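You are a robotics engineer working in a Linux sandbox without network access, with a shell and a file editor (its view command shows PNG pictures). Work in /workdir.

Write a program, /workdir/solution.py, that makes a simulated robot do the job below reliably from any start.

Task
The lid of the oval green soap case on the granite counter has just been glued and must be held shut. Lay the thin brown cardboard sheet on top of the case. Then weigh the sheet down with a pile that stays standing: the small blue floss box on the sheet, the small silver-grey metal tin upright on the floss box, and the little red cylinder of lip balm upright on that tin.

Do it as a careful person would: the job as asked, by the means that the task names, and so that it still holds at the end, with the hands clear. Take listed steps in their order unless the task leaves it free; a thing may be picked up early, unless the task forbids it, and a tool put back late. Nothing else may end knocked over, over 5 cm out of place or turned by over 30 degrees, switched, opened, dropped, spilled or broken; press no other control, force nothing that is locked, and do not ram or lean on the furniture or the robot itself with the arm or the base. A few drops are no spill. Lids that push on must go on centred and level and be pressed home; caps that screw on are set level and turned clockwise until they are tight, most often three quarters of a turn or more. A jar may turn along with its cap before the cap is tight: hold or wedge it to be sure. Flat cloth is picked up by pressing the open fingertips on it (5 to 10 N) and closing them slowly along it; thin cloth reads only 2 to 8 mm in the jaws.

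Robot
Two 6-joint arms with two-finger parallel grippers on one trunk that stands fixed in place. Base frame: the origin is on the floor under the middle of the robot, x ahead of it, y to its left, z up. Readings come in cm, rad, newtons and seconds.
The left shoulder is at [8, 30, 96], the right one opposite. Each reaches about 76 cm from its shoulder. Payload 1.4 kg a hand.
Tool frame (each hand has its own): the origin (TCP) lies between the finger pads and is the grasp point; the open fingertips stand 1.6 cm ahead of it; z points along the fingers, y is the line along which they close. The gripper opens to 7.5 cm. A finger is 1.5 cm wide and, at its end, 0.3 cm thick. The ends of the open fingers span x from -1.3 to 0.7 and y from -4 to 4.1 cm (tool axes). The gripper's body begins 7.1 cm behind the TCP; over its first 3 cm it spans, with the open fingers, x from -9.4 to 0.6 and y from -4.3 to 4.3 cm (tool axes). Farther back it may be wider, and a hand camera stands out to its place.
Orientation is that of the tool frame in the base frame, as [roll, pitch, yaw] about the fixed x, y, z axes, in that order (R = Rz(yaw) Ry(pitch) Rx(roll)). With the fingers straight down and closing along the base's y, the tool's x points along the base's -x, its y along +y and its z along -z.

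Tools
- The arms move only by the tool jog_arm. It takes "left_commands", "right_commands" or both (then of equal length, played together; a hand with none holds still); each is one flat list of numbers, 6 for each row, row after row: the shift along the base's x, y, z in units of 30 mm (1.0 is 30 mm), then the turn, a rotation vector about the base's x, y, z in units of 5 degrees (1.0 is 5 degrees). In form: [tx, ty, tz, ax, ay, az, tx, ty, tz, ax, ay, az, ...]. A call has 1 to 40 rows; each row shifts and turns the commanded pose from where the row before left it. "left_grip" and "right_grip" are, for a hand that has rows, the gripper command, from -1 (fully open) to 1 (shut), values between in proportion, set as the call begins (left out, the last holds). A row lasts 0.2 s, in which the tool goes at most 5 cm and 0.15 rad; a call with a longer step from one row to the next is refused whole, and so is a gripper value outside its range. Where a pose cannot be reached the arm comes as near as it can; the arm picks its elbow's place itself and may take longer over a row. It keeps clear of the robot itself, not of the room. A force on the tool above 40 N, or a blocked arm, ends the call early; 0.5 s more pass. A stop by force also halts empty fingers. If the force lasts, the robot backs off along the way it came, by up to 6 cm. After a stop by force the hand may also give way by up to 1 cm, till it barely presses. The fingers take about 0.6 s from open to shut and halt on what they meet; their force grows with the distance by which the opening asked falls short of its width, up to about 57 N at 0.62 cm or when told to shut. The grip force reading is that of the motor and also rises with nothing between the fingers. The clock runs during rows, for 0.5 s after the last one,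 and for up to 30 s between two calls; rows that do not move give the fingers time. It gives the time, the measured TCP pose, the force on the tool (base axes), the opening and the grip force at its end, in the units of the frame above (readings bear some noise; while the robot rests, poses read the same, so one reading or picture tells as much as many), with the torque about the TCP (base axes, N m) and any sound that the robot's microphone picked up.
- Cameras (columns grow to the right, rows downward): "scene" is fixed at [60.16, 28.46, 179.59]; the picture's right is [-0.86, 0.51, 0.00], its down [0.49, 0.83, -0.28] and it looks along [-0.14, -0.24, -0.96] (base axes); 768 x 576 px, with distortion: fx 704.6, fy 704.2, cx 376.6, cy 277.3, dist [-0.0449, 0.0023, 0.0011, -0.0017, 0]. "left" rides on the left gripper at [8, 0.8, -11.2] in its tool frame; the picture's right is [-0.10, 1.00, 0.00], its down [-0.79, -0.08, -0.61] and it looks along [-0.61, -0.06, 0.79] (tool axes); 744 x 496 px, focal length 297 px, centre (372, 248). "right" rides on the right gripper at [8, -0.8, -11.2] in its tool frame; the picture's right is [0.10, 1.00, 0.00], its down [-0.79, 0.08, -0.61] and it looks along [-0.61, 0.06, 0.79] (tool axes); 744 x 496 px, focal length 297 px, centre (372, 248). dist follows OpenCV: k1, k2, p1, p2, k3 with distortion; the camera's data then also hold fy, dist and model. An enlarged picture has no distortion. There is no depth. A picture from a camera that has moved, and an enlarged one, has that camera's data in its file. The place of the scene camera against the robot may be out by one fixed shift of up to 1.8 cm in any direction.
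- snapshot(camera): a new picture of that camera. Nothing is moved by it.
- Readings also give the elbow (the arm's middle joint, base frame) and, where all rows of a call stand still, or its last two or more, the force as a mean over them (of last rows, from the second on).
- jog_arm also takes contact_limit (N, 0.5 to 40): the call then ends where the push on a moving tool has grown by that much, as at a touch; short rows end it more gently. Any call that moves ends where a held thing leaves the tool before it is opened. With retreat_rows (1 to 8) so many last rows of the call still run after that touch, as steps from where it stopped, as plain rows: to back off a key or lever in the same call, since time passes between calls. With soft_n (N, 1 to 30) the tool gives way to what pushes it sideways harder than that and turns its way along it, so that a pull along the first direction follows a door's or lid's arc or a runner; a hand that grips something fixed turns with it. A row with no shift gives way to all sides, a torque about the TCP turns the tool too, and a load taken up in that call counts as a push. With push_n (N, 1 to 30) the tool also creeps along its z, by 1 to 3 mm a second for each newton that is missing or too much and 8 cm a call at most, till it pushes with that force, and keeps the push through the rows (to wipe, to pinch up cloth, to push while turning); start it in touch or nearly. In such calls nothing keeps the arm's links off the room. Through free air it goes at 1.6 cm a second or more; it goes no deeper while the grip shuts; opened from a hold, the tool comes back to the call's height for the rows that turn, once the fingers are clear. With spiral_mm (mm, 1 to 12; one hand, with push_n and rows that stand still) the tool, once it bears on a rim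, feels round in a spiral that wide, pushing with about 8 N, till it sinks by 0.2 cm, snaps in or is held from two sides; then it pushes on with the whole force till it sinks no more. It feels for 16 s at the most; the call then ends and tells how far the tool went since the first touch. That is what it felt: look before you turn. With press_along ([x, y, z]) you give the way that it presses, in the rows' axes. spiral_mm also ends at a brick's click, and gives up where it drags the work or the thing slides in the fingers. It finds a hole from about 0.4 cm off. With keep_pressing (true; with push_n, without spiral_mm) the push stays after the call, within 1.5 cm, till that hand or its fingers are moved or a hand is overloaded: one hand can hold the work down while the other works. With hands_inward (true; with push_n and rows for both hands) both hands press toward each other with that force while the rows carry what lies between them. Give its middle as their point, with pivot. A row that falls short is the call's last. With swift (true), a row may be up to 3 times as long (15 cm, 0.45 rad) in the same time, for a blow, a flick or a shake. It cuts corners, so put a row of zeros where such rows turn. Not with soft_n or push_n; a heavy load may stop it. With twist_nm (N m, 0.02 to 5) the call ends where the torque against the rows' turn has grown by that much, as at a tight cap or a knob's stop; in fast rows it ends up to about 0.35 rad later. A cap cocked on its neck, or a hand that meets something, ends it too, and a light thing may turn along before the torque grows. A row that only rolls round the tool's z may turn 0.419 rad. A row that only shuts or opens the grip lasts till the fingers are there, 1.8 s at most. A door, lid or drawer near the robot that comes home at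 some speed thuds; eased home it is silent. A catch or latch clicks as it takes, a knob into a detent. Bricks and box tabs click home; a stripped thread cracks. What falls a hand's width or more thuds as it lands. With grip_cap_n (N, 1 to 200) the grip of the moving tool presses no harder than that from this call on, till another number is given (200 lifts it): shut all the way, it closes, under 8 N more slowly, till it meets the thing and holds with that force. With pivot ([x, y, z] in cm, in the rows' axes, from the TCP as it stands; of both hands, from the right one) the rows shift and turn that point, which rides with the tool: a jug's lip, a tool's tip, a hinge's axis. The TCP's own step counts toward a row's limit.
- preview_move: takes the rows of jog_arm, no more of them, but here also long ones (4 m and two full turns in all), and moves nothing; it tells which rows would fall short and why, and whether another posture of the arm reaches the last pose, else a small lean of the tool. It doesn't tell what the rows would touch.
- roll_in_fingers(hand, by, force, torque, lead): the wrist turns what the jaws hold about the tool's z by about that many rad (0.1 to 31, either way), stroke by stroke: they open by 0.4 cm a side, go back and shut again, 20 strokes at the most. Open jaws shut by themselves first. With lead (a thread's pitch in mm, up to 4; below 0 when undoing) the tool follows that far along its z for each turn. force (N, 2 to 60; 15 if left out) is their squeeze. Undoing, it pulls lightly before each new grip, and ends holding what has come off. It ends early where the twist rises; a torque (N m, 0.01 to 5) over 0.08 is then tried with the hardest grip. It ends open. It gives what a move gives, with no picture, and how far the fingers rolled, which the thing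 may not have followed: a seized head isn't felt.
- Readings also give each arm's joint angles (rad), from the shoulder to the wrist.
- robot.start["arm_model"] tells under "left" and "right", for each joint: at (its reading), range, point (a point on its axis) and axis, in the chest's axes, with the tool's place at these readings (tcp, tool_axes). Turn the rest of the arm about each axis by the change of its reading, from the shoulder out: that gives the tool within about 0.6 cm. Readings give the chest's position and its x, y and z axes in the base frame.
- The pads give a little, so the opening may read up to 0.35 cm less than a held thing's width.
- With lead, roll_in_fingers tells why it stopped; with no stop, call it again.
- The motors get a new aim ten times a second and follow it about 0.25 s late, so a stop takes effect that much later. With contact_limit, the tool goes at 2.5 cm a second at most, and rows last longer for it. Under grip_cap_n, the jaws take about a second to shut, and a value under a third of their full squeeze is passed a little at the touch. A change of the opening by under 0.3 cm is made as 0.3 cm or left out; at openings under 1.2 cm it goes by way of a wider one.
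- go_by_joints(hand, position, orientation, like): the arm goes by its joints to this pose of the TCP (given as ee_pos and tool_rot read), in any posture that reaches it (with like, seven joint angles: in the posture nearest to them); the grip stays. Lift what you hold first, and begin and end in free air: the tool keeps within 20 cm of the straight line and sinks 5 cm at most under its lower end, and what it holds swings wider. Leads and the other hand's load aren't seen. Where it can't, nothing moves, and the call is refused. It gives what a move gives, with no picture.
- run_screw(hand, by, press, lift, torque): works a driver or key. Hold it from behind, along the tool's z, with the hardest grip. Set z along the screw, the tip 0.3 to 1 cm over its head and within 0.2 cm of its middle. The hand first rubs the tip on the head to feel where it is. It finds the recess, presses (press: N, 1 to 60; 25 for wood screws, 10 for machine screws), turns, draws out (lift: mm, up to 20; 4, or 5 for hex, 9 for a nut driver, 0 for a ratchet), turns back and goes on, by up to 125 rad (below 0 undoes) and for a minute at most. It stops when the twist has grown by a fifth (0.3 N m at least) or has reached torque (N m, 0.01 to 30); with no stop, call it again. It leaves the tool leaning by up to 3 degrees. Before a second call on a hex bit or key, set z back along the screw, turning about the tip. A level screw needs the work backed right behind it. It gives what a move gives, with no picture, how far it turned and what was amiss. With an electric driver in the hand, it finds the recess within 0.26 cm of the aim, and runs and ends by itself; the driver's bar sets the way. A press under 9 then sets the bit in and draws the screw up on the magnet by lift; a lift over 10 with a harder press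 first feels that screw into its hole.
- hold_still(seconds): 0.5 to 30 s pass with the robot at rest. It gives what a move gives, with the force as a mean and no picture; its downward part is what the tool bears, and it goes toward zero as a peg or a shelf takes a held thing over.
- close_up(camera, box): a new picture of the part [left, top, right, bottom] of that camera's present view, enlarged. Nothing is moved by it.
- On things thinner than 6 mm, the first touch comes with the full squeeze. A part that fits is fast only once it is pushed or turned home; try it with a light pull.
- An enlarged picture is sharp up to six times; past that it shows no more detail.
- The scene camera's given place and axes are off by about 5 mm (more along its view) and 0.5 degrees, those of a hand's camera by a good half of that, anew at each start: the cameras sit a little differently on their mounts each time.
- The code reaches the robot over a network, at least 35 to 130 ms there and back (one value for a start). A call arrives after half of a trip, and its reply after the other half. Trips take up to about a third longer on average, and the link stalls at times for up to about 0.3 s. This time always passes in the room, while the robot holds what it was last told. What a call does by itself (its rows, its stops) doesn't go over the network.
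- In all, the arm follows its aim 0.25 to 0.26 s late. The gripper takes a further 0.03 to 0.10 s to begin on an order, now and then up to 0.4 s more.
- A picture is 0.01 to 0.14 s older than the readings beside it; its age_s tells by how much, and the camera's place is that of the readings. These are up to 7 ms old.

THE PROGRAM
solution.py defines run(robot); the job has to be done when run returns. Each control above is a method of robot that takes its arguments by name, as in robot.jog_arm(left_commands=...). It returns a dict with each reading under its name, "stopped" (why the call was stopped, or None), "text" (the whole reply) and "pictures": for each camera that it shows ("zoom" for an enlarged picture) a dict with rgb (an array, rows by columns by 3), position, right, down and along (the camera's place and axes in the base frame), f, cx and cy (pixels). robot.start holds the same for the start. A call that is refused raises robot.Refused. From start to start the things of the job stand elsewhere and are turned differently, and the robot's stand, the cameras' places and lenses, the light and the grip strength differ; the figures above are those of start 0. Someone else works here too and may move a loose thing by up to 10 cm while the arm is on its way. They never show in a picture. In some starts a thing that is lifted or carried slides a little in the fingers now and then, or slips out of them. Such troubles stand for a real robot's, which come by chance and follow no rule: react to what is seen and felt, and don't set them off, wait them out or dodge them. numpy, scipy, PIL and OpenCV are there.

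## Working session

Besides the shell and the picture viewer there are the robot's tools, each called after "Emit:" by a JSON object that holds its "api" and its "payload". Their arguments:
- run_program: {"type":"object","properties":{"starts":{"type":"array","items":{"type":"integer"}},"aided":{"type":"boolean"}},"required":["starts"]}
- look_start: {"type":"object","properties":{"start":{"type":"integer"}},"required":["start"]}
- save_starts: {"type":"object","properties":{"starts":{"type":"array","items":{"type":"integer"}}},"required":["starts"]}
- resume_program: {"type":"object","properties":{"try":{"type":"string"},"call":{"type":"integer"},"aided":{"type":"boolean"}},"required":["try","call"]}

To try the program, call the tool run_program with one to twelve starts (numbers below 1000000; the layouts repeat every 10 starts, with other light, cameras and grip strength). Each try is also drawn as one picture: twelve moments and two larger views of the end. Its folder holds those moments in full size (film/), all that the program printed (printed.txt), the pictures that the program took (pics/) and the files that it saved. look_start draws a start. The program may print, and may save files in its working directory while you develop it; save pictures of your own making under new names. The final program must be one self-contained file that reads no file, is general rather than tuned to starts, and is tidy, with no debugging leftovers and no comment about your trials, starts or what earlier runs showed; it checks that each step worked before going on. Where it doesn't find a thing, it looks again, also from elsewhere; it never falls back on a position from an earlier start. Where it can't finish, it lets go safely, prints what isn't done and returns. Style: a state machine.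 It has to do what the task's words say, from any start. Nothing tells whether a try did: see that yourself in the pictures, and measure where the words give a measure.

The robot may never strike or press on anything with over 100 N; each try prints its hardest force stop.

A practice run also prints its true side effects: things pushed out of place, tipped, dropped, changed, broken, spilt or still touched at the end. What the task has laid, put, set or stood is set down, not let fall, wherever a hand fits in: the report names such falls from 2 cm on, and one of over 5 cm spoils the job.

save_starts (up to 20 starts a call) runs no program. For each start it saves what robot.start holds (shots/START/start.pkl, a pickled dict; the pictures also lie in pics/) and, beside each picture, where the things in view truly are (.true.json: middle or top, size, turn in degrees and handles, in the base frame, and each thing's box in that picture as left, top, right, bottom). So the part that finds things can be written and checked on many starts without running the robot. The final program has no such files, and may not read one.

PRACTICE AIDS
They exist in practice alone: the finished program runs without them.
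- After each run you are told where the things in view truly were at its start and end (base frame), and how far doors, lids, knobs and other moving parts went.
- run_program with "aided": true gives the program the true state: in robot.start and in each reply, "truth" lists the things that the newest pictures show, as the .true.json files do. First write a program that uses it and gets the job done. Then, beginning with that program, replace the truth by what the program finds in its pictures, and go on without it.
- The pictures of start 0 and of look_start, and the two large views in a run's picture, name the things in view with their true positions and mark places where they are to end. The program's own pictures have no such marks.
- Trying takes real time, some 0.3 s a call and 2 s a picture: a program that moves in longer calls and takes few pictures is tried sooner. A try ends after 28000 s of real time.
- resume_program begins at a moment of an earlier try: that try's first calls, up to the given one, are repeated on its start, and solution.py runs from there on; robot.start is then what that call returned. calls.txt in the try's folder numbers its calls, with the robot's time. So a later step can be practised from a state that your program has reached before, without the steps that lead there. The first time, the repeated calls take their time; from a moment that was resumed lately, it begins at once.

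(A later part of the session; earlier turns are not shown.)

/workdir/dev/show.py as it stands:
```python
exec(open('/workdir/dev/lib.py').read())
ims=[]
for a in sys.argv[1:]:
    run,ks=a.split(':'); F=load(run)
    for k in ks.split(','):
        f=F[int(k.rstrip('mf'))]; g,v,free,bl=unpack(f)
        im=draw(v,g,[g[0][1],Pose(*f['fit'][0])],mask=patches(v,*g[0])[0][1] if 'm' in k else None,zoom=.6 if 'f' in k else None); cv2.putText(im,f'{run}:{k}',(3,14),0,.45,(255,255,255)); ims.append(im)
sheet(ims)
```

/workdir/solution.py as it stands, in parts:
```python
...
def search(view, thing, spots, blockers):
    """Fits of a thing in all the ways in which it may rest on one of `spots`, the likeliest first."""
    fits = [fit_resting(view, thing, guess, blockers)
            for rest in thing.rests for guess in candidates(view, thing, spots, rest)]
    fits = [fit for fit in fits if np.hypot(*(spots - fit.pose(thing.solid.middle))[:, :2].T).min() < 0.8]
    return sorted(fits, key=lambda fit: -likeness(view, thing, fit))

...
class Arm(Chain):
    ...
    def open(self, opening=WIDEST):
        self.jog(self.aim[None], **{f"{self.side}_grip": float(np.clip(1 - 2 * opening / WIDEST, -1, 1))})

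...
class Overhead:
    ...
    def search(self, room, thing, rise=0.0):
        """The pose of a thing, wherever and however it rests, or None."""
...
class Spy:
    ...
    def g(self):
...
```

Emit:
{"api": "run_program", "payload": {"starts": [200,201,202,203,204,205,206,207,208,209], "aided": true}}

```text
start 200: the program ran to its end; ended at 412 s after 233 calls; force stops 0; side effects: small tin tipped; picture: runs/016_start200/film.png
truly, at the start (base frame, cm): cardboard sheet middle [55.5, 3.2, 86.2], turned -90.0 degrees; soap box middle [65.8, -4.8, 88.0], turned -94.0 degrees; floss box middle [58.0, 32.0, 87.5], turned -90.0 degrees; small tin middle [57.5, 24.7, 89.5], turned -158.0 degrees; lip balm middle [59.0, 14.1, 89.0], turned -90.0 degrees; body lotion bottle middle [60.0, 41.0, 93.3], turned -40.0 degrees; body lotion pump middle [59.7, 40.6, 103.0], slid to -0.0 (shut 0.0, open 1.3); hand wash bottle middle [67.5, 41.2, 91.8], turned -10.0 degrees; hand wash pump middle [67.4, 40.9, 100.0], slid to -0.0 (shut 0.0, open 1.3); soap tub middle [78.5, 38.6, 89.0], turned -90.0 degrees; round soap cake middle [78.5, 38.6, 90.5], turned -90.0 degrees
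truly, at the end (base frame, cm): cardboard sheet middle [66.2, -4.6, 90.2], turned -37.0 degrees; soap box middle [65.8, -4.8, 88.0], turned -94.0 degrees; floss box middle [66.2, -4.5, 91.9], turned -117.0 degrees; small tin middle [65.1, 24.8, 88.4], turned -90.0 degrees; lip balm middle [59.0, 14.1, 89.0], turned -90.0 degrees; body lotion pump middle [59.7, 40.6, 103.0], slid to -0.0 (shut 0.0, open 1.3); body lotion bottle middle [60.0, 41.0, 93.3], turned -40.0 degrees
truly, parts that move: body lotion pump slides from 0 (shut) to 13 (open) mm: -0 at the start, -0 to -0 on the way, -0 at the end; hand wash pump slides from 0 (shut) to 13 (open) mm: -0 at the start, -0 to -0 on the way, -0 at the end; washbasin tap turns from 0 (shut) to 120 (open) degrees: 0 at the start, 0 to 0 on the way, 0 at the end
CARRY: the left arm was stopped: stopped in row 7 (left hand): the held thing left the tool; the commanded pose is now the measured one
PLAN: no hand can bring the tin to the pile
PLAN: no hand can bring the tin to the pile
PLAN: no hand can bring the tin to the pile
PLAN: no hand can bring the tin to the pile
PLAN: no hand can bring the tin to the pile
PLAN: no hand can bring the tin to the pile
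PLAN: no hand can bring the tin to the pile
PLAN: no hand can bring the tin to the pile
PLAN: no hand can bring the tin to the pile
PLAN: no hand can bring the tin to the pile
PLAN: no hand can bring the tin to the pile
Not on the pile: tin, lip balm
stacked 3 setbacks 12 detours 0 calls 233 real 977s

start 201: the program ran to its end; ended at 457 s after 305 calls; force stops 0; side effects: none; picture: runs/016_start201/film.png
truly, at the start (base frame, cm): cardboard sheet middle [45.5, 18.2, 86.2], turned -90.0 degrees; soap box middle [64.0, 10.1, 88.0], turned 179.0 degrees; floss box middle [53.3, 48.0, 87.5], turned -86.0 degrees; small tin middle [51.9, 36.1, 89.5], turned 13.0 degrees; lip balm middle [49.0, 29.1, 89.0], turned -90.0 degrees; body lotion bottle middle [50.0, 56.0, 93.3], turned -40.0 degrees; body lotion pump middle [49.7, 55.6, 103.0], slid to -0.0 (shut 0.0, open 1.3); hand wash bottle middle [57.5, 56.2, 91.8], turned -10.0 degrees; hand wash pump middle [57.4, 55.9, 100.0], slid to -0.0 (shut 0.0, open 1.3); stand mirror glass middle [56.5, -37.5, 58.5], turned to 0.0 degrees (shut -30.0, open 45.0); soap tub middle [68.5, 53.6, 89.0], turned -90.0 degrees; round soap cake middle [68.5, 53.6, 90.5], turned -90.0 degrees; cleaning alcohol bottle middle [64.5, -45.2, 64.4], turned -100.0 degrees; bag of rags middle [60.8, -54.8, 66.5]; wooden box middle [46.5, -48.2, 55.0], turned -87.0 degrees; stand mirror middle [56.3, -37.5, 54.3], turned -82.0 degrees
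truly, at the end (base frame, cm): cardboard sheet middle [64.0, 10.1, 90.2], turned -43.0 degrees; soap box middle [64.0, 10.1, 88.0], turned 179.0 degrees; floss box middle [63.9, 10.1, 91.9], turned 153.0 degrees; small tin middle [63.8, 10.1, 96.9], turned 27.0 degrees; lip balm middle [63.8, 10.1, 103.4], turned -126.0 degrees; body lotion pump middle [49.7, 55.6, 103.0], slid to -0.0 (shut 0.0, open 1.3); body lotion bottle middle [50.0, 56.0, 93.3], turned -40.0 degrees; hand wash pump middle [57.4, 55.9, 100.0], slid to -0.0 (shut 0.0, open 1.3); hand wash bottle middle [57.5, 56.2, 91.8], turned -10.0 degrees
truly, parts that move: body lotion pump slides from 0 (shut) to 13 (open) mm: -0 at the start, -0 to -0 on the way, -0 at the end; hand wash pump slides from 0 (shut) to 13 (open) mm: -0 at the start, -0 to -0 on the way, -0 at the end; stand mirror glass turns from -30 (shut) to 45 (open) degrees: 0 at the start, 0 to 0 on the way, 0 at the end; washbasin tap turns from 0 (shut) to 120 (open) degrees: 0 at the start, 0 to 0 on the way, 0 at the end
stacked 5 setbacks 0 detours 1 calls 305 real 1115s

start 202: the program ran to its end; ended at 417 s after 283 calls; force stops 0; side effects: none; picture: runs/016_start202/film.png
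truly, at the start (base frame, cm): cardboard sheet middle [45.5, 3.2, 86.2], turned -90.0 degrees; soap box middle [60.3, -3.1, 88.0], turned 6.0 degrees; floss box middle [49.0, 31.4, 87.5], turned 2.0 degrees; small tin middle [46.7, 23.4, 89.5], turned 58.0 degrees; lip balm middle [49.0, 14.1, 89.0], turned -90.0 degrees; body lotion bottle middle [50.0, 41.0, 93.3], turned -40.0 degrees; body lotion pump middle [49.7, 40.6, 103.0], slid to -0.0 (shut 0.0, open 1.3); hand wash bottle middle [57.5, 41.2, 91.8], turned -10.0 degrees; hand wash pump middle [57.4, 40.9, 100.0], slid to -0.0 (shut 0.0, open 1.3); soap tub middle [68.5, 38.6, 89.0], turned -90.0 degrees; round soap cake middle [68.5, 38.6, 90.5], turned -90.0 degrees; lid middle [64.5, -60.2, 77.7], turned -100.0 degrees; stand mirror glass middle [56.5, -52.5, 58.5], turned to 0.0 degrees (shut -30.0, open 45.0)
truly, at the end (base frame, cm): cardboard sheet middle [60.4, -3.0, 90.2], turned -31.0 degrees; soap box middle [60.3, -3.1, 88.0], turned 6.0 degrees; floss box middle [60.4, -3.0, 91.9], turned -31.0 degrees; small tin middle [60.4, -3.3, 96.9], turned 24.0 degrees; lip balm middle [60.3, -3.3, 103.4], turned -102.0 degrees; body lotion pump middle [49.7, 40.6, 103.0], slid to -0.0 (shut 0.0, open 1.3); body lotion bottle middle [50.0, 41.0, 93.3], turned -40.0 degrees; hand wash pump middle [57.4, 40.9, 100.0], slid to -0.0 (shut 0.0, open 1.3); hand wash bottle middle [57.5, 41.2, 91.8], turned -10.0 degrees
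truly, parts that move: body lotion pump slides from 0 (shut) to 13 (open) mm: -0 at the start, -0 to -0 on the way, -0 at the end; hand wash pump slides from 0 (shut) to 13 (open) mm: -0 at the start, -0 to -0 on the way, -0 at the end; stand mirror glass turns from -30 (shut) to 45 (open) degrees: 0 at the start, 0 to 0 on the way, 0 at the end; washbasin tap turns from 0 (shut) to 120 (open) degrees: 0 at the start, 0 to 0 on the way, 0 at the end
stacked 5 setbacks 0 detours 1 calls 283 real 1017s

start 203: the program ran to its end; ended at 94 s after 46 calls; force stops 0; side effects: none; picture: runs/016_start203/film.png
truly, at the start (base frame, cm): cardboard sheet middle [45.5, 8.2, 86.2], turned -90.0 degrees; soap box middle [66.1, -0.1, 88.0], turned 157.0 degrees; floss box middle [45.7, 36.5, 87.5], turned 131.0 degrees; small tin middle [56.6, 35.6, 89.5], turned 64.0 degrees; lip balm middle [49.0, 19.1, 89.0], turned -90.0 degrees; body lotion bottle middle [50.0, 46.0, 93.3], turned -40.0 degrees; body lotion pump middle [49.7, 45.6, 103.0], slid to -0.0 (shut 0.0, open 1.3); hand wash bottle middle [57.5, 46.2, 91.8], turned -10.0 degrees; hand wash pump middle [57.4, 45.9, 100.0], slid to -0.0 (shut 0.0, open 1.3); soap tub middle [68.5, 43.6, 89.0], turned -90.0 degrees; round soap cake middle [68.5, 43.6, 90.5], turned -90.0 degrees; lid middle [64.5, -55.2, 77.7], turned -100.0 degrees; stand mirror glass middle [56.5, -47.5, 58.5], turned to 0.0 degrees (shut -30.0, open 45.0); washbasin tap middle [75.7, 43.0, 107.1], turned to 0.0 degrees (shut 0.0, open 120.0); cleaning alcohol bottle middle [64.5, -55.2, 64.4], turned -100.0 degrees; stand mirror middle [56.3, -47.5, 54.3], turned -82.0 degrees
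truly, at the end (base frame, cm): cardboard sheet middle [45.5, 8.2, 86.2], turned -90.0 degrees; soap box middle [66.1, -0.1, 88.0], turned 157.0 degrees; floss box middle [45.7, 36.5, 87.5], turned 131.0 degrees; small tin middle [56.6, 35.6, 89.5], turned 64.0 degrees; lip balm middle [49.0, 19.1, 89.0], turned -90.0 degrees; body lotion pump middle [49.7, 45.6, 103.0], slid to -0.0 (shut 0.0, open 1.3); body lotion bottle middle [50.0, 46.0, 93.3], turned -40.0 degrees; hand wash pump middle [57.4, 45.9, 100.0], slid to -0.0 (shut 0.0, open 1.3); hand wash bottle middle [57.5, 46.2, 91.8], turned -10.0 degrees
truly, parts that move: body lotion pump slides from 0 (shut) to 13 (open) mm: -0 at the start, -0 to -0 on the way, -0 at the end; hand wash pump slides from 0 (shut) to 13 (open) mm: -0 at the start, -0 to -0 on the way, -0 at the end; stand mirror glass turns from -30 (shut) to 45 (open) degrees: 0 at the start, 0 to 0 on the way, 0 at the end; washbasin tap turns from 0 (shut) to 120 (open) degrees: 0 at the start, 0 to 0 on the way, 0 at the end
CALIBRATE: the right arm was stopped: out of reach
CALIBRATE: the right arm was stopped: out of reach
CALIBRATE: the right arm was stopped: out of reach
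CALIBRATE: the right arm was stopped: out of reach
CALIBRATE: the right arm was stopped: out of reach
CALIBRATE: the right arm was stopped: out of reach
CALIBRATE: the right arm was stopped: out of reach
CALIBRATE: the right arm was stopped: out of reach
CALIBRATE: the right arm was stopped: out of reach
CALIBRATE: the right arm was stopped: out of reach
CALIBRATE: the right arm was stopped: out of reach
CALIBRATE: the right arm was stopped: out of reach
Not on the pile: cardboard sheet, floss box, tin, lip balm
stacked 1 setbacks 12 detours 0 calls 46 real 159s

start 204: the program ran to its end; ended at 408 s after 307 calls; force stops 0; side effects: none; picture: runs/016_start204/film.png
truly, at the start (base frame, cm): cardboard sheet middle [50.5, 18.2, 86.2], turned -90.0 degrees; soap box middle [63.4, 9.5, 88.0], turned 99.0 degrees; floss box middle [51.4, 46.1, 87.5], turned -104.0 degrees; small tin middle [55.4, 34.6, 89.5], turned 90.0 degrees; lip balm middle [54.0, 29.1, 89.0], turned -90.0 degrees; body lotion bottle middle [55.0, 56.0, 93.3], turned -40.0 degrees; body lotion pump middle [54.7, 55.6, 103.0], slid to -0.0 (shut 0.0, open 1.3); hand wash bottle middle [62.5, 56.2, 91.8], turned -10.0 degrees; hand wash pump middle [62.4, 55.9, 100.0], slid to -0.0 (shut 0.0, open 1.3); stand mirror glass middle [61.5, -37.5, 58.5], turned to 0.0 degrees (shut -30.0, open 45.0); wooden box middle [51.5, -48.2, 55.0], turned -87.0 degrees; soap tub middle [73.5, 53.6, 89.0], turned -90.0 degrees; round soap cake middle [73.5, 53.6, 90.5], turned -90.0 degrees; bag of rags middle [65.8, -54.8, 66.5]; cleaning alcohol bottle middle [69.5, -45.2, 64.4], turned -100.0 degrees; stand mirror middle [61.3, -37.5, 54.3], turned -82.0 degrees
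truly, at the end (base frame, cm): cardboard sheet middle [63.4, 9.5, 90.2], turned -76.0 degrees; soap box middle [63.4, 9.5, 88.0], turned 99.0 degrees; floss box middle [63.3, 9.5, 91.9], turned -110.0 degrees; small tin middle [63.5, 9.3, 96.9], turned 71.0 degrees; lip balm middle [63.4, 9.2, 103.4], turned -87.0 degrees; body lotion pump middle [54.7, 55.6, 103.0], slid to -0.0 (shut 0.0, open 1.3); body lotion bottle middle [55.0, 56.0, 93.3], turned -40.0 degrees
truly, parts that move: body lotion pump slides from 0 (shut) to 13 (open) mm: -0 at the start, -0 to -0 on the way, -0 at the end; hand wash pump slides from 0 (shut) to 13 (open) mm: -0 at the start, -0 to -0 on the way, -0 at the end; stand mirror glass turns from -30 (shut) to 45 (open) degrees: 0 at the start, 0 to 0 on the way, 0 at the end; washbasin tap turns from 0 (shut) to 120 (open) degrees: 0 at the start, 0 to 0 on the way, 0 at the end
SET_DOWN: the cardboard sheet has not come down on its spot
REACH: the tin is no longer where it was
stacked 5 setbacks 2 detours 0 calls 307 real 931s

start 205: the program ran to its end; ended at 336 s after 237 calls; force stops 0; side effects: none; picture: runs/016_start205/film.png
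truly, at the start (base frame, cm): cardboard sheet middle [40.5, 8.2, 86.2], turned -90.0 degrees; soap box middle [58.2, -1.0, 88.0], turned -17.0 degrees; floss box middle [43.9, 36.0, 87.5], turned 164.0 degrees; small tin middle [46.8, 26.3, 89.5], turned -129.0 degrees; lip balm middle [44.0, 19.1, 89.0], turned -90.0 degrees; body lotion bottle middle [45.0, 46.0, 93.3], turned -40.0 degrees; body lotion pump middle [44.7, 45.6, 103.0], slid to -0.0 (shut 0.0, open 1.3); hand wash bottle middle [52.5, 46.2, 91.8], turned -10.0 degrees; hand wash pump middle [52.4, 45.9, 100.0], slid to -0.0 (shut 0.0, open 1.3); lid middle [59.5, -55.2, 77.7], turned -100.0 degrees; soap tub middle [63.5, 43.6, 89.0], turned -90.0 degrees; stand mirror glass middle [51.5, -47.5, 58.5], turned to 0.0 degrees (shut -30.0, open 45.0); cleaning alcohol bottle middle [59.5, -55.2, 64.4], turned -100.0 degrees; stand mirror middle [51.3, -47.5, 54.3], turned -82.0 degrees; rag middle [81.8, -30.8, 78.6], its own corners [[81.1, -25.6, 76.6], [88.7, -28.6, 76.6], [78.6, -38.5, 78.6], [83.2, -34.3, 77.3]], 38% lying open; cotton pad pack middle [82.5, -39.3, 85.7], turned -102.0 degrees
truly, at the end (base frame, cm): cardboard sheet middle [58.2, -1.2, 90.2], turned -50.0 degrees; soap box middle [58.2, -1.0, 88.0], turned -17.0 degrees; floss box middle [58.0, -1.3, 91.9], turned 148.0 degrees; small tin middle [57.9, -1.6, 96.9], turned -131.0 degrees; lip balm middle [57.8, -1.7, 103.4], turned -91.0 degrees; body lotion pump middle [44.7, 45.6, 103.0], slid to -0.0 (shut 0.0, open 1.3); body lotion bottle middle [45.0, 46.0, 93.3], turned -40.0 degrees; hand wash pump middle [52.4, 45.9, 100.0], slid to -0.0 (shut 0.0, open 1.3); hand wash bottle middle [52.5, 46.2, 91.8], turned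 -10.0 degrees; round soap cake middle [63.5, 43.6, 90.5], turned -90.0 degrees; soap tub middle [63.5, 43.6, 89.0], turned -90.0 degrees
truly, parts that move: body lotion pump slides from 0 (shut) to 13 (open) mm: -0 at the start, -0 to -0 on the way, -0 at the end; hand wash pump slides from 0 (shut) to 13 (open) mm: -0 at the start, -0 to -0 on the way, -0 at the end; stand mirror glass turns from -30 (shut) to 45 (open) degrees: 0 at the start, 0 to 0 on the way, 0 at the end; washbasin tap turns from 0 (shut) to 120 (open) degrees: 0 at the start, 0 to 0 on the way, 0 at the end
stacked 5 setbacks 0 detours 0 calls 237 real 759s

start 206: the program ran to its end; ended at 406 s after 280 calls; force stops 0; side effects: none; picture: runs/016_start206/film.png
truly, at the start (base frame, cm): cardboard sheet middle [40.5, 8.2, 86.2], turned -90.0 degrees; soap box middle [53.2, -0.1, 88.0], turned -10.0 degrees; floss box middle [47.5, 29.7, 87.5], turned 5.0 degrees; small tin middle [40.3, 27.1, 89.5], turned 84.0 degrees; lip balm middle [44.0, 19.1, 89.0], turned -90.0 degrees; body lotion bottle middle [45.0, 46.0, 93.3], turned -40.0 degrees; body lotion pump middle [44.7, 45.6, 103.0], slid to -0.0 (shut 0.0, open 1.3); hand wash bottle middle [52.5, 46.2, 91.8], turned -10.0 degrees; lid middle [59.5, -55.2, 77.7], turned -100.0 degrees; stand mirror glass middle [51.5, -47.5, 58.5], turned to 0.0 degrees (shut -30.0, open 45.0); cleaning alcohol bottle middle [59.5, -55.2, 64.4], turned -100.0 degrees; rag middle [81.8, -30.8, 78.6], its own corners [[81.1, -25.6, 76.6], [88.7, -28.6, 76.6], [78.6, -38.5, 78.6], [83.2, -34.3, 77.3]], 38% lying open; stand mirror middle [51.3, -47.5, 54.3], turned -82.0 degrees; bag of rags middle [55.8, -64.8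, 66.5]; wooden box middle [41.5, -58.2, 55.0], turned -87.0 degrees
truly, at the end (base frame, cm): cardboard sheet middle [53.3, -0.2, 90.2], turned -82.0 degrees; soap box middle [53.2, -0.1, 88.0], turned -10.0 degrees; floss box middle [53.1, -0.2, 91.9], turned -33.0 degrees; small tin middle [53.2, -0.3, 96.9], turned 65.0 degrees; lip balm middle [53.2, -0.4, 103.4], turned -108.0 degrees; body lotion pump middle [44.7, 45.6, 103.0], slid to -0.0 (shut 0.0, open 1.3); body lotion bottle middle [45.0, 46.0, 93.3], turned -40.0 degrees; hand wash bottle middle [52.5, 46.2, 91.8], turned -10.0 degrees; round soap cake middle [63.5, 43.6, 90.5], turned -90.0 degrees; soap tub middle [63.5, 43.6, 89.0], turned -90.0 degrees
truly, parts that move: body lotion pump slides from 0 (shut) to 13 (open) mm: -0 at the start, -0 to -0 on the way, -0 at the end; stand mirror glass turns from -30 (shut) to 45 (open) degrees: 0 at the start, 0 to 0 on the way, 0 at the end; washbasin tap turns from 0 (shut) to 120 (open) degrees: 0 at the start, 0 to 0 on the way, 0 at the end; hand wash pump slides from 0 (shut) to 13 (open) mm: -0 at the start, -0 to -0 on the way, -0 at the end
stacked 5 setbacks 0 detours 1 calls 280 real 1006s

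start 207: the program ran to its end; ended at 450 s after 294 calls; force stops 0; side effects: none; picture: runs/016_start207/film.png
truly, at the start (base frame, cm): cardboard sheet middle [45.5, 13.2, 86.2], turned -90.0 degrees; soap box middle [61.0, 6.7, 88.0], turned 11.0 degrees; floss box middle [45.9, 41.9, 87.5], turned 36.0 degrees; small tin middle [45.9, 31.5, 89.5], turned 93.0 degrees; lip balm middle [49.0, 24.1, 89.0], turned -90.0 degrees; body lotion bottle middle [50.0, 51.0, 93.3], turned -40.0 degrees; body lotion pump middle [49.7, 50.6, 103.0], slid to -0.0 (shut 0.0, open 1.3); lid middle [64.5, -50.2, 77.7], turned -100.0 degrees; hand wash bottle middle [57.5, 51.2, 91.8], turned -10.0 degrees; hand wash pump middle [57.4, 50.9, 100.0], slid to -0.0 (shut 0.0, open 1.3); stand mirror glass middle [56.5, -42.5, 58.5], turned to 0.0 degrees (shut -30.0, open 45.0); cleaning alcohol bottle middle [64.5, -50.2, 64.4], turned -100.0 degrees; wooden box middle [46.5, -53.2, 55.0], turned -87.0 degrees; soap tub middle [68.5, 48.6, 89.0], turned -90.0 degrees; round soap cake middle [68.5, 48.6, 90.5], turned -90.0 degrees; bag of rags middle [60.8, -59.8, 66.5]
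truly, at the end (base frame, cm): cardboard sheet middle [61.0, 6.7, 90.2], turned -54.0 degrees; soap box middle [61.0, 6.7, 88.0], turned 11.0 degrees; floss box middle [61.1, 6.3, 91.9], turned -32.0 degrees; small tin middle [61.5, 6.2, 96.9], turned 74.0 degrees; lip balm middle [61.6, 6.2, 103.4], turned -121.0 degrees; body lotion pump middle [49.7, 50.6, 103.0], slid to -0.0 (shut 0.0, open 1.3); body lotion bottle middle [50.0, 51.0, 93.3], turned -40.0 degrees; hand wash pump middle [57.4, 50.9, 100.0], slid to -0.0 (shut 0.0, open 1.3); hand wash bottle middle [57.5, 51.2, 91.8], turned -10.0 degrees
truly, parts that move: body lotion pump slides from 0 (shut) to 13 (open) mm: -0 at the start, -0 to -0 on the way, -0 at the end; hand wash pump slides from 0 (shut) to 13 (open) mm: -0 at the start, -0 to -0 on the way, -0 at the end; stand mirror glass turns from -30 (shut) to 45 (open) degrees: 0 at the start, 0 to 0 on the way, 0 at the end; washbasin tap turns from 0 (shut) to 120 (open) degrees: 0 at the start, 0 to 0 on the way, 0 at the end
stacked 5 setbacks 0 detours 1 calls 294 real 1098s

start 208: the program ran to its end; ended at 344 s after 241 calls; force stops 0; side effects: none; picture: runs/016_start208/film.png
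truly, at the start (base frame, cm): cardboard sheet middle [50.5, 13.2, 86.2], turned -90.0 degrees; soap box middle [62.9, 4.6, 88.0], turned -95.0 degrees; floss box middle [51.2, 34.3, 87.5], turned -21.0 degrees; small tin middle [61.1, 40.1, 89.5], turned -26.0 degrees; lip balm middle [54.0, 24.1, 89.0], turned -90.0 degrees; body lotion bottle middle [55.0, 51.0, 93.3], turned -40.0 degrees; body lotion pump middle [54.7, 50.6, 103.0], slid to -0.0 (shut 0.0, open 1.3); hand wash bottle middle [62.5, 51.2, 91.8], turned -10.0 degrees; hand wash pump middle [62.4, 50.9, 100.0], slid to -0.0 (shut 0.0, open 1.3); lid middle [69.5, -50.2, 77.7], turned -100.0 degrees; soap tub middle [73.5, 48.6, 89.0], turned -90.0 degrees; stand mirror glass middle [61.5, -42.5, 58.5], turned to 0.0 degrees (shut -30.0, open 45.0); wooden box middle [51.5, -53.2, 55.0], turned -87.0 degrees; cleaning alcohol bottle middle [69.5, -50.2, 64.4], turned -100.0 degrees
truly, at the end (base frame, cm): cardboard sheet middle [63.0, 4.5, 90.2], turned -83.0 degrees; soap box middle [62.9, 4.6, 88.0], turned -95.0 degrees; floss box middle [62.8, 4.5, 91.9], turned -24.0 degrees; small tin middle [62.9, 4.4, 96.9], turned -59.0 degrees; lip balm middle [62.8, 4.2, 103.4], turned -113.0 degrees; body lotion pump middle [54.7, 50.6, 103.0], slid to -0.0 (shut 0.0, open 1.3); body lotion bottle middle [55.0, 51.0, 93.3], turned -40.0 degrees
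truly, parts that move: body lotion pump slides from 0 (shut) to 13 (open) mm: -0 at the start, -0 to -0 on the way, -0 at the end; hand wash pump slides from 0 (shut) to 13 (open) mm: -0 at the start, -0 to -0 on the way, -0 at the end; stand mirror glass turns from -30 (shut) to 45 (open) degrees: 0 at the start, 0 to 0 on the way, 0 at the end; washbasin tap turns from 0 (shut) to 120 (open) degrees: 0 at the start, 0 to 0 on the way, 0 at the end
stacked 5 setbacks 0 detours 0 calls 241 real 756s

start 209: the program ran to its end; ended at 450 s after 303 calls; force stops 0; side effects: none; picture: runs/016_start209/film.png
truly, at the start (base frame, cm): cardboard sheet middle [55.5, 3.2, 86.2], turned -90.0 degrees; soap box middle [70.4, -4.5, 88.0], turned -109.0 degrees; floss box middle [60.5, 31.9, 87.5], turned -10.0 degrees; small tin middle [56.3, 21.9, 89.5], turned 6.0 degrees; lip balm middle [59.0, 14.1, 89.0], turned -90.0 degrees; body lotion bottle middle [60.0, 41.0, 93.3], turned -40.0 degrees; body lotion pump middle [59.7, 40.6, 103.0], slid to -0.0 (shut 0.0, open 1.3); hand wash bottle middle [67.5, 41.2, 91.8], turned -10.0 degrees; hand wash pump middle [67.4, 40.9, 100.0], slid to -0.0 (shut 0.0, open 1.3); soap tub middle [78.5, 38.6, 89.0], turned -90.0 degrees; round soap cake middle [78.5, 38.6, 90.5], turned -90.0 degrees
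truly, at the end (base frame, cm): cardboard sheet middle [70.6, -4.7, 90.2], turned -57.0 degrees; soap box middle [70.4, -4.5, 88.0], turned -109.0 degrees; floss box middle [69.5, -4.2, 91.9], turned -28.0 degrees; small tin middle [69.5, -4.3, 96.9], turned -5.0 degrees; lip balm middle [69.4, -4.5, 103.4], turned -88.0 degrees; body lotion pump middle [59.7, 40.6, 103.0], slid to -0.0 (shut 0.0, open 1.3); body lotion bottle middle [60.0, 41.0, 93.3], turned -40.0 degrees
truly, parts that move: body lotion pump slides from 0 (shut) to 13 (open) mm: -0 at the start, -0 to -0 on the way, -0 at the end; hand wash pump slides from 0 (shut) to 13 (open) mm: -0 at the start, -0 to -0 on the way, -0 at the end; washbasin tap turns from 0 (shut) to 120 (open) degrees: 0 at the start, 0 to 0 on the way, 0 at the end
SET_DOWN: the floss box has not come down on its spot
stacked 5 setbacks 1 detours 0 calls 303 real 1138s
```

```bash
cd /workdir
grep -B3 -A3 -m2 "out of reach" runs/016_start203/log.txt | cut -c1-260; grep -n "jog" runs/016_start203/calls.txt | tail -14 | cut -c1-200 | head -4; echo; grep -B22 "TROUBLE the cardboard" runs/016_start204/log.txt | grep -v "hand .*x1\|locate" | cut -c1-135; echo;  grep -B44 "TROUBLE the floss" runs/016_start209/log.txt | grep -v "hand .*x1\|locate" | cut -c1-135; echo; grep -B6 -A12 "left the tool" runs/016_start200/log.txt | grep "tin\|!! at\|slide" | cut -c1-135
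```

```text
   locate right ok doubt 7.41 d[ 1.09  1.32 -2.39] r[-0.9  1.  -0.4]
   locate right ok doubt 2.08 d[-0.18  0.06 -0.24] r[-0.2 -0.2 -0.2]
   locate right ok doubt 0.77 d[-0.26  0.39  0.01] r[ 0.1 -0.1  0.2]
   !! 34 right hand out of reach, approached as far as the arm can: row 26 (row 26: the arm would meet the other arm; short by 0.9 cm and 0.087 rad)
   !! at [39.81 23.17 99.35] opening 7.5 over counter 15.2
  TROUBLE the right arm was stopped: out of reach
RECOVER call 34 t=74
CALIBRATE call 34 t=74
   !! 35 right hand out of reach, approached as far as the arm can: row 1 (row 1: the arm would meet the other arm; short by 0.3 cm and 0.017 rad)
32:32 68.4 s jog_arm
34:34 74.4 s jog_arm
35:35 75.4 s jog_arm
36:36 76.5 s jog_arm

   load#129 t=133 at [64.3 -0.5 94.2] d[0.1 0.  0.1] r0 e0.88 c0.99 tilt 3 w0.35 g19.5 true 3 [ 1.  -0.9 -0.1]
ALIGN call 74 t=133
   load#139 t=133 at [64.3 -0.5 94.2] d[-0.  -0.   0.1] r0 e0.90 c0.99 tilt 3 w0.35 g19.5 true 3 [ 1.  -0.9 -0. ]
     slide [-0.06 -0.1  -2.35] [-0.6 -0.1  0.2] got [ 0.   -0.06 -2.19] [-0.5 -0.6  0.3] F[-4  0  2]
   load#149 t=136 at [64.3 -0.6 92. ] d[-0.  -0.   0.1] r0 e0.93 c0.99 tilt 3 w0.35 g19.3 true 3 [ 1.  -0.9  0. ]
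SET_DOWN call 81 t=136
     slide [-0.03  0.02 -1.18] [-0.1  0.3 -0.1] got [-0.07  0.18 -1.36] [-0.1  0.5  0.2] F[-5 -1  3]
     slide [ 0.   -0.   -0.37] [-0. -0. -0.] got [-0.02  0.05 -0.12] [ 0.1 -0.3  0. ] F[-3 -1  2]
   load#159 t=142 at [64.2 -0.4 90.6] d[ 0.1 -0.2  0.1] r0 e0.98 c0.99 tilt 3 w0.35 g18.9 true 3 [ 1.  -0.9  0.1]
     slide [-0.    0.   -0.35] [-0.  0. -0.] got [ 0.06  0.05 -0.07] [ 0.1 -0.1 -0. ] F[-5 -2  3]
   load#169 t=145 at [64.3 -0.4 90.6] d[-0.  0.  0.] r0 e0.96 c0.99 tilt 2 w0.35 g19.9 true 3 [ 1.  -0.9  0.2]
  TROUBLE the cardboard sheet has not come down on its spot

   load#243 t=228 at [58.5 10.  99.2] d[0. 0. 0.] r0 e0.80 c0.99 tilt 1 w6.16 g15.2 true 1 [ 1.  -0.8 -0.3]
   load#252 t=232 at [56.2  0.6 96.2] d[-0.  0. -0.] r0 e0.80 c0.92 tilt 0 w6.16 g14.5 true 0 [ 0.9 -0.7 -0.3]
   load#261 t=235 at [57.8 -5.1 90.9] d[ 0.4 -0.2  0.4] r7 e0.85 c0.83 tilt 7 w6.16 g14.0 true 0 [ 1.  -0.8  0.1]
CARRY call 140 t=235
   load#270 t=239 at [57.7 -5.1 90.9] d[ 0.9 -0.4  0.8] r11 e0.75 c1.00 tilt 11 w6.16 g14.1 true 7 [ 1.8 -1.1  0.8]
CARRY call 143 t=239
   load#279 t=242 at [57.  -4.6 89.9] d[ 0.   0.1 -0. ] r0 e0.66 c1.00 tilt 0 w6.16 g14.2 true 18 [ 2.2 -1.1  0.4]
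ALIGN call 146 t=242
   load#288 t=242 at [57.  -4.6 89.9] d[ 0. -0.  0.] r0 e0.62 c1.00 tilt 0 w6.16 g14.2 true 18 [ 2.2 -1.1  0.4]
     slide [-0.15 -0.19 -1.43] [ 0.2 -0.2  0.1] got [-0.17 -0.21 -0.98] [-0.  -0.1 -0.1] F[0 1 2]
     slide [ 0.02  0.02 -0.45] [ 0.2 -0.1  0.2] got [ 0.17 -0.05 -0.2 ] [ 0.1 -0.5  0.1] F[0 1 2]
     slide [-0.14  0.06 -0.25] [0.1 0.5 0.1] got [-0.03 -0.02 -0.03] [-0.2 -0.   0.4] F[2 0 2]
   load#297 t=250 at [56.9 -4.9 88.7] d[-0. -0. -0.] r0 e0.71 c1.00 tilt 1 w6.16 g14.3 true 17 [ 2.2 -1.1  0.3]
SET_DOWN call 153 t=250
     slide [-0.07  0.05 -1.13] [ 0.2  0.3 -0.1] got [ 0.36 -0.2  -0.06] [-0.9 -1.  -0. ] F[ 0 -1  3]
   load#306 t=253 at [57.2 -5.  88.6] d[ 0.1 -0.   0. ] r0 e0.78 c1.00 tilt 2 w6.16 g14.6 true 16 [ 2.2 -1.   0.5]
     slide [-0.3   0.18 -1.11] [ 0.8  0.8 -0.1] got [-0.05 -0.12  0.01] [-0.  -0.3  0. ] F[ 2 -1  3]
   load#315 t=258 at [57.2 -5.1 88.6] d[ 0. -0.  0.] r0 e0.78 c1.00 tilt 2 w6.16 g14.3 true 16 [ 2.2 -1.1  0.4]
  TROUBLE the floss box has not come down on its spot

     slide [0. 0. 2.] [0. 0. 0.] got [-0.36  0.13  1.12] [ 0.3  1.4 -0. ] F[ 0  0 -4]
     slide [ 0.36 -0.13  0.88] [-0.3 -1.4  0. ] got [ 0.4  -0.34  0.98] [-0.4 -1.5 -0. ] F[ 0  0 -3]
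   !! at [59.74 27.43 98.12] opening 1.89 over counter 13.4
     slide [-4.68 -0.8   2.21] [0. 0. 0.] got [-4.53 -0.7   2.24] [ 0.1 -0.2 -0.2] F[4 0 1]
   fit#392 zoom tinx1 d[-0.01 -0.23  0.  ] r[0.  0.  4.2] e0.44 c0.90 v1.00
   fit#393 zoom tinx1 d[ 0.21 -0.1   0.  ] r[0. 0. 0.] e0.32 c1.00 v1.00 BAD
   fit#394 zoom tinx1 d[-0.02  0.05  0.  ] r[0. 0. 0.] e0.31 c0.98 v1.00 BAD
   fit#396 zoom tinx1 d[-0.   -0.03  0.  ] r[ 0.  -0.   0.5] e0.45 c0.90 v1.00
```

```bash
cd /workdir && for d in runs/0*; do if grep -qs "left the tool\|not in the fingers" $d/printed.txt $d/log.txt; then echo "$d $(grep -hs -m1 '^SQUEEZE' $d/solution.py) :: $(grep -s ' merit \|left the tool\|not in the fingers' $d/log.txt | grep -B1 -m1 'left the tool\|not in the' | cut -c1-75 | tr '\n' '|')"; fi; done; echo; for d in runs/01[3456]*; do python3 - $d <<'E'
import sys,re
name='';out=[]
for l in open(sys.argv[1]+'/log.txt'):
    if ' merit ' in l: name=l.split()[0]
    m=re.match(r'^([A-Z_]+) call',l)
    if m: st=m.group(1)
    m=re.search(r'load#.* d\[(.*?)\] r(\d+).* g([\d.]+)',l)
    if m and name!='cardboard':
        d=[float(x) for x in m.group(1).split()]
        if d[2]<-.45: out.append(f"{name}:{st[:2]}{d[2]}")
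    if 'left the tool' in l and 'TROUBLE' in l: out.append(name+':OUT')
if out: print(sys.argv[1][5:],*out)
E
done; python3 dev/show.py 016_start209:252,261,270,279,297,261f,270f,297f
```

```text
runs/008_start1 SQUEEZE = 16.0 ::   cardboard sheet right merit -1.49 hold [-7.5  5.   0.2] yaw 40>74 pitch 7|  TROUBLE the cardboard sheet is not in the fingers|
runs/009_start1 SQUEEZE = 16.0 ::   tin left merit -0.22 hold [0.  0.  5.2] yaw 50>-25 pitch 45 spot [48.4  1|  TROUBLE the tin is not in the fingers|
runs/012_start3 SQUEEZE = 16.0 ::   floss box right merit -0.74 yaw 37 pitch 60 spot [68.57  0.43 88.96] grip|   !! stopped stopped in row 8 (right hand): the held thing left the tool; |
runs/014_start106 SQUEEZE = 16.0 ::   tin left merit -0.14 yaw 2 pitch 50 spot [52.03 -0.84 92.69] grip [0.  0.|   !! stopped stopped in row 7 (left hand): the held thing left the tool; t|
runs/015_start105 SQUEEZE = 16.0 ::   tin left merit -0.26 yaw -30 pitch 55 spot [57.06 -1.27 92.85] grip [0.  |   !! stopped stopped in row 9 (left hand): the held thing left the tool; t|
runs/016_start200 SQUEEZE = 16.0 ::   tin left merit -0.46 yaw 10 pitch 75 spot [68.3  -2.17 92.09] grip [0.  0|   !! stopped stopped in row 7 (left hand): the held thing left the tool; t|

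014_start101 tin:SE-0.6 tin:CA-0.5
014_start104 tin:CA-0.6 lip:GR-1.3
014_start106 tin:OUT
015_start105 tin:GR-1.2 tin:OUT
015_start109 tin:CA-0.8
016_start200 floss:CA-0.8 tin:OUT
016_start201 tin:CA-0.5
016_start207 lip:CA-1.6
016_start209 floss:RE-0.5 floss:CA-0.7 tin:CA-0.6
```

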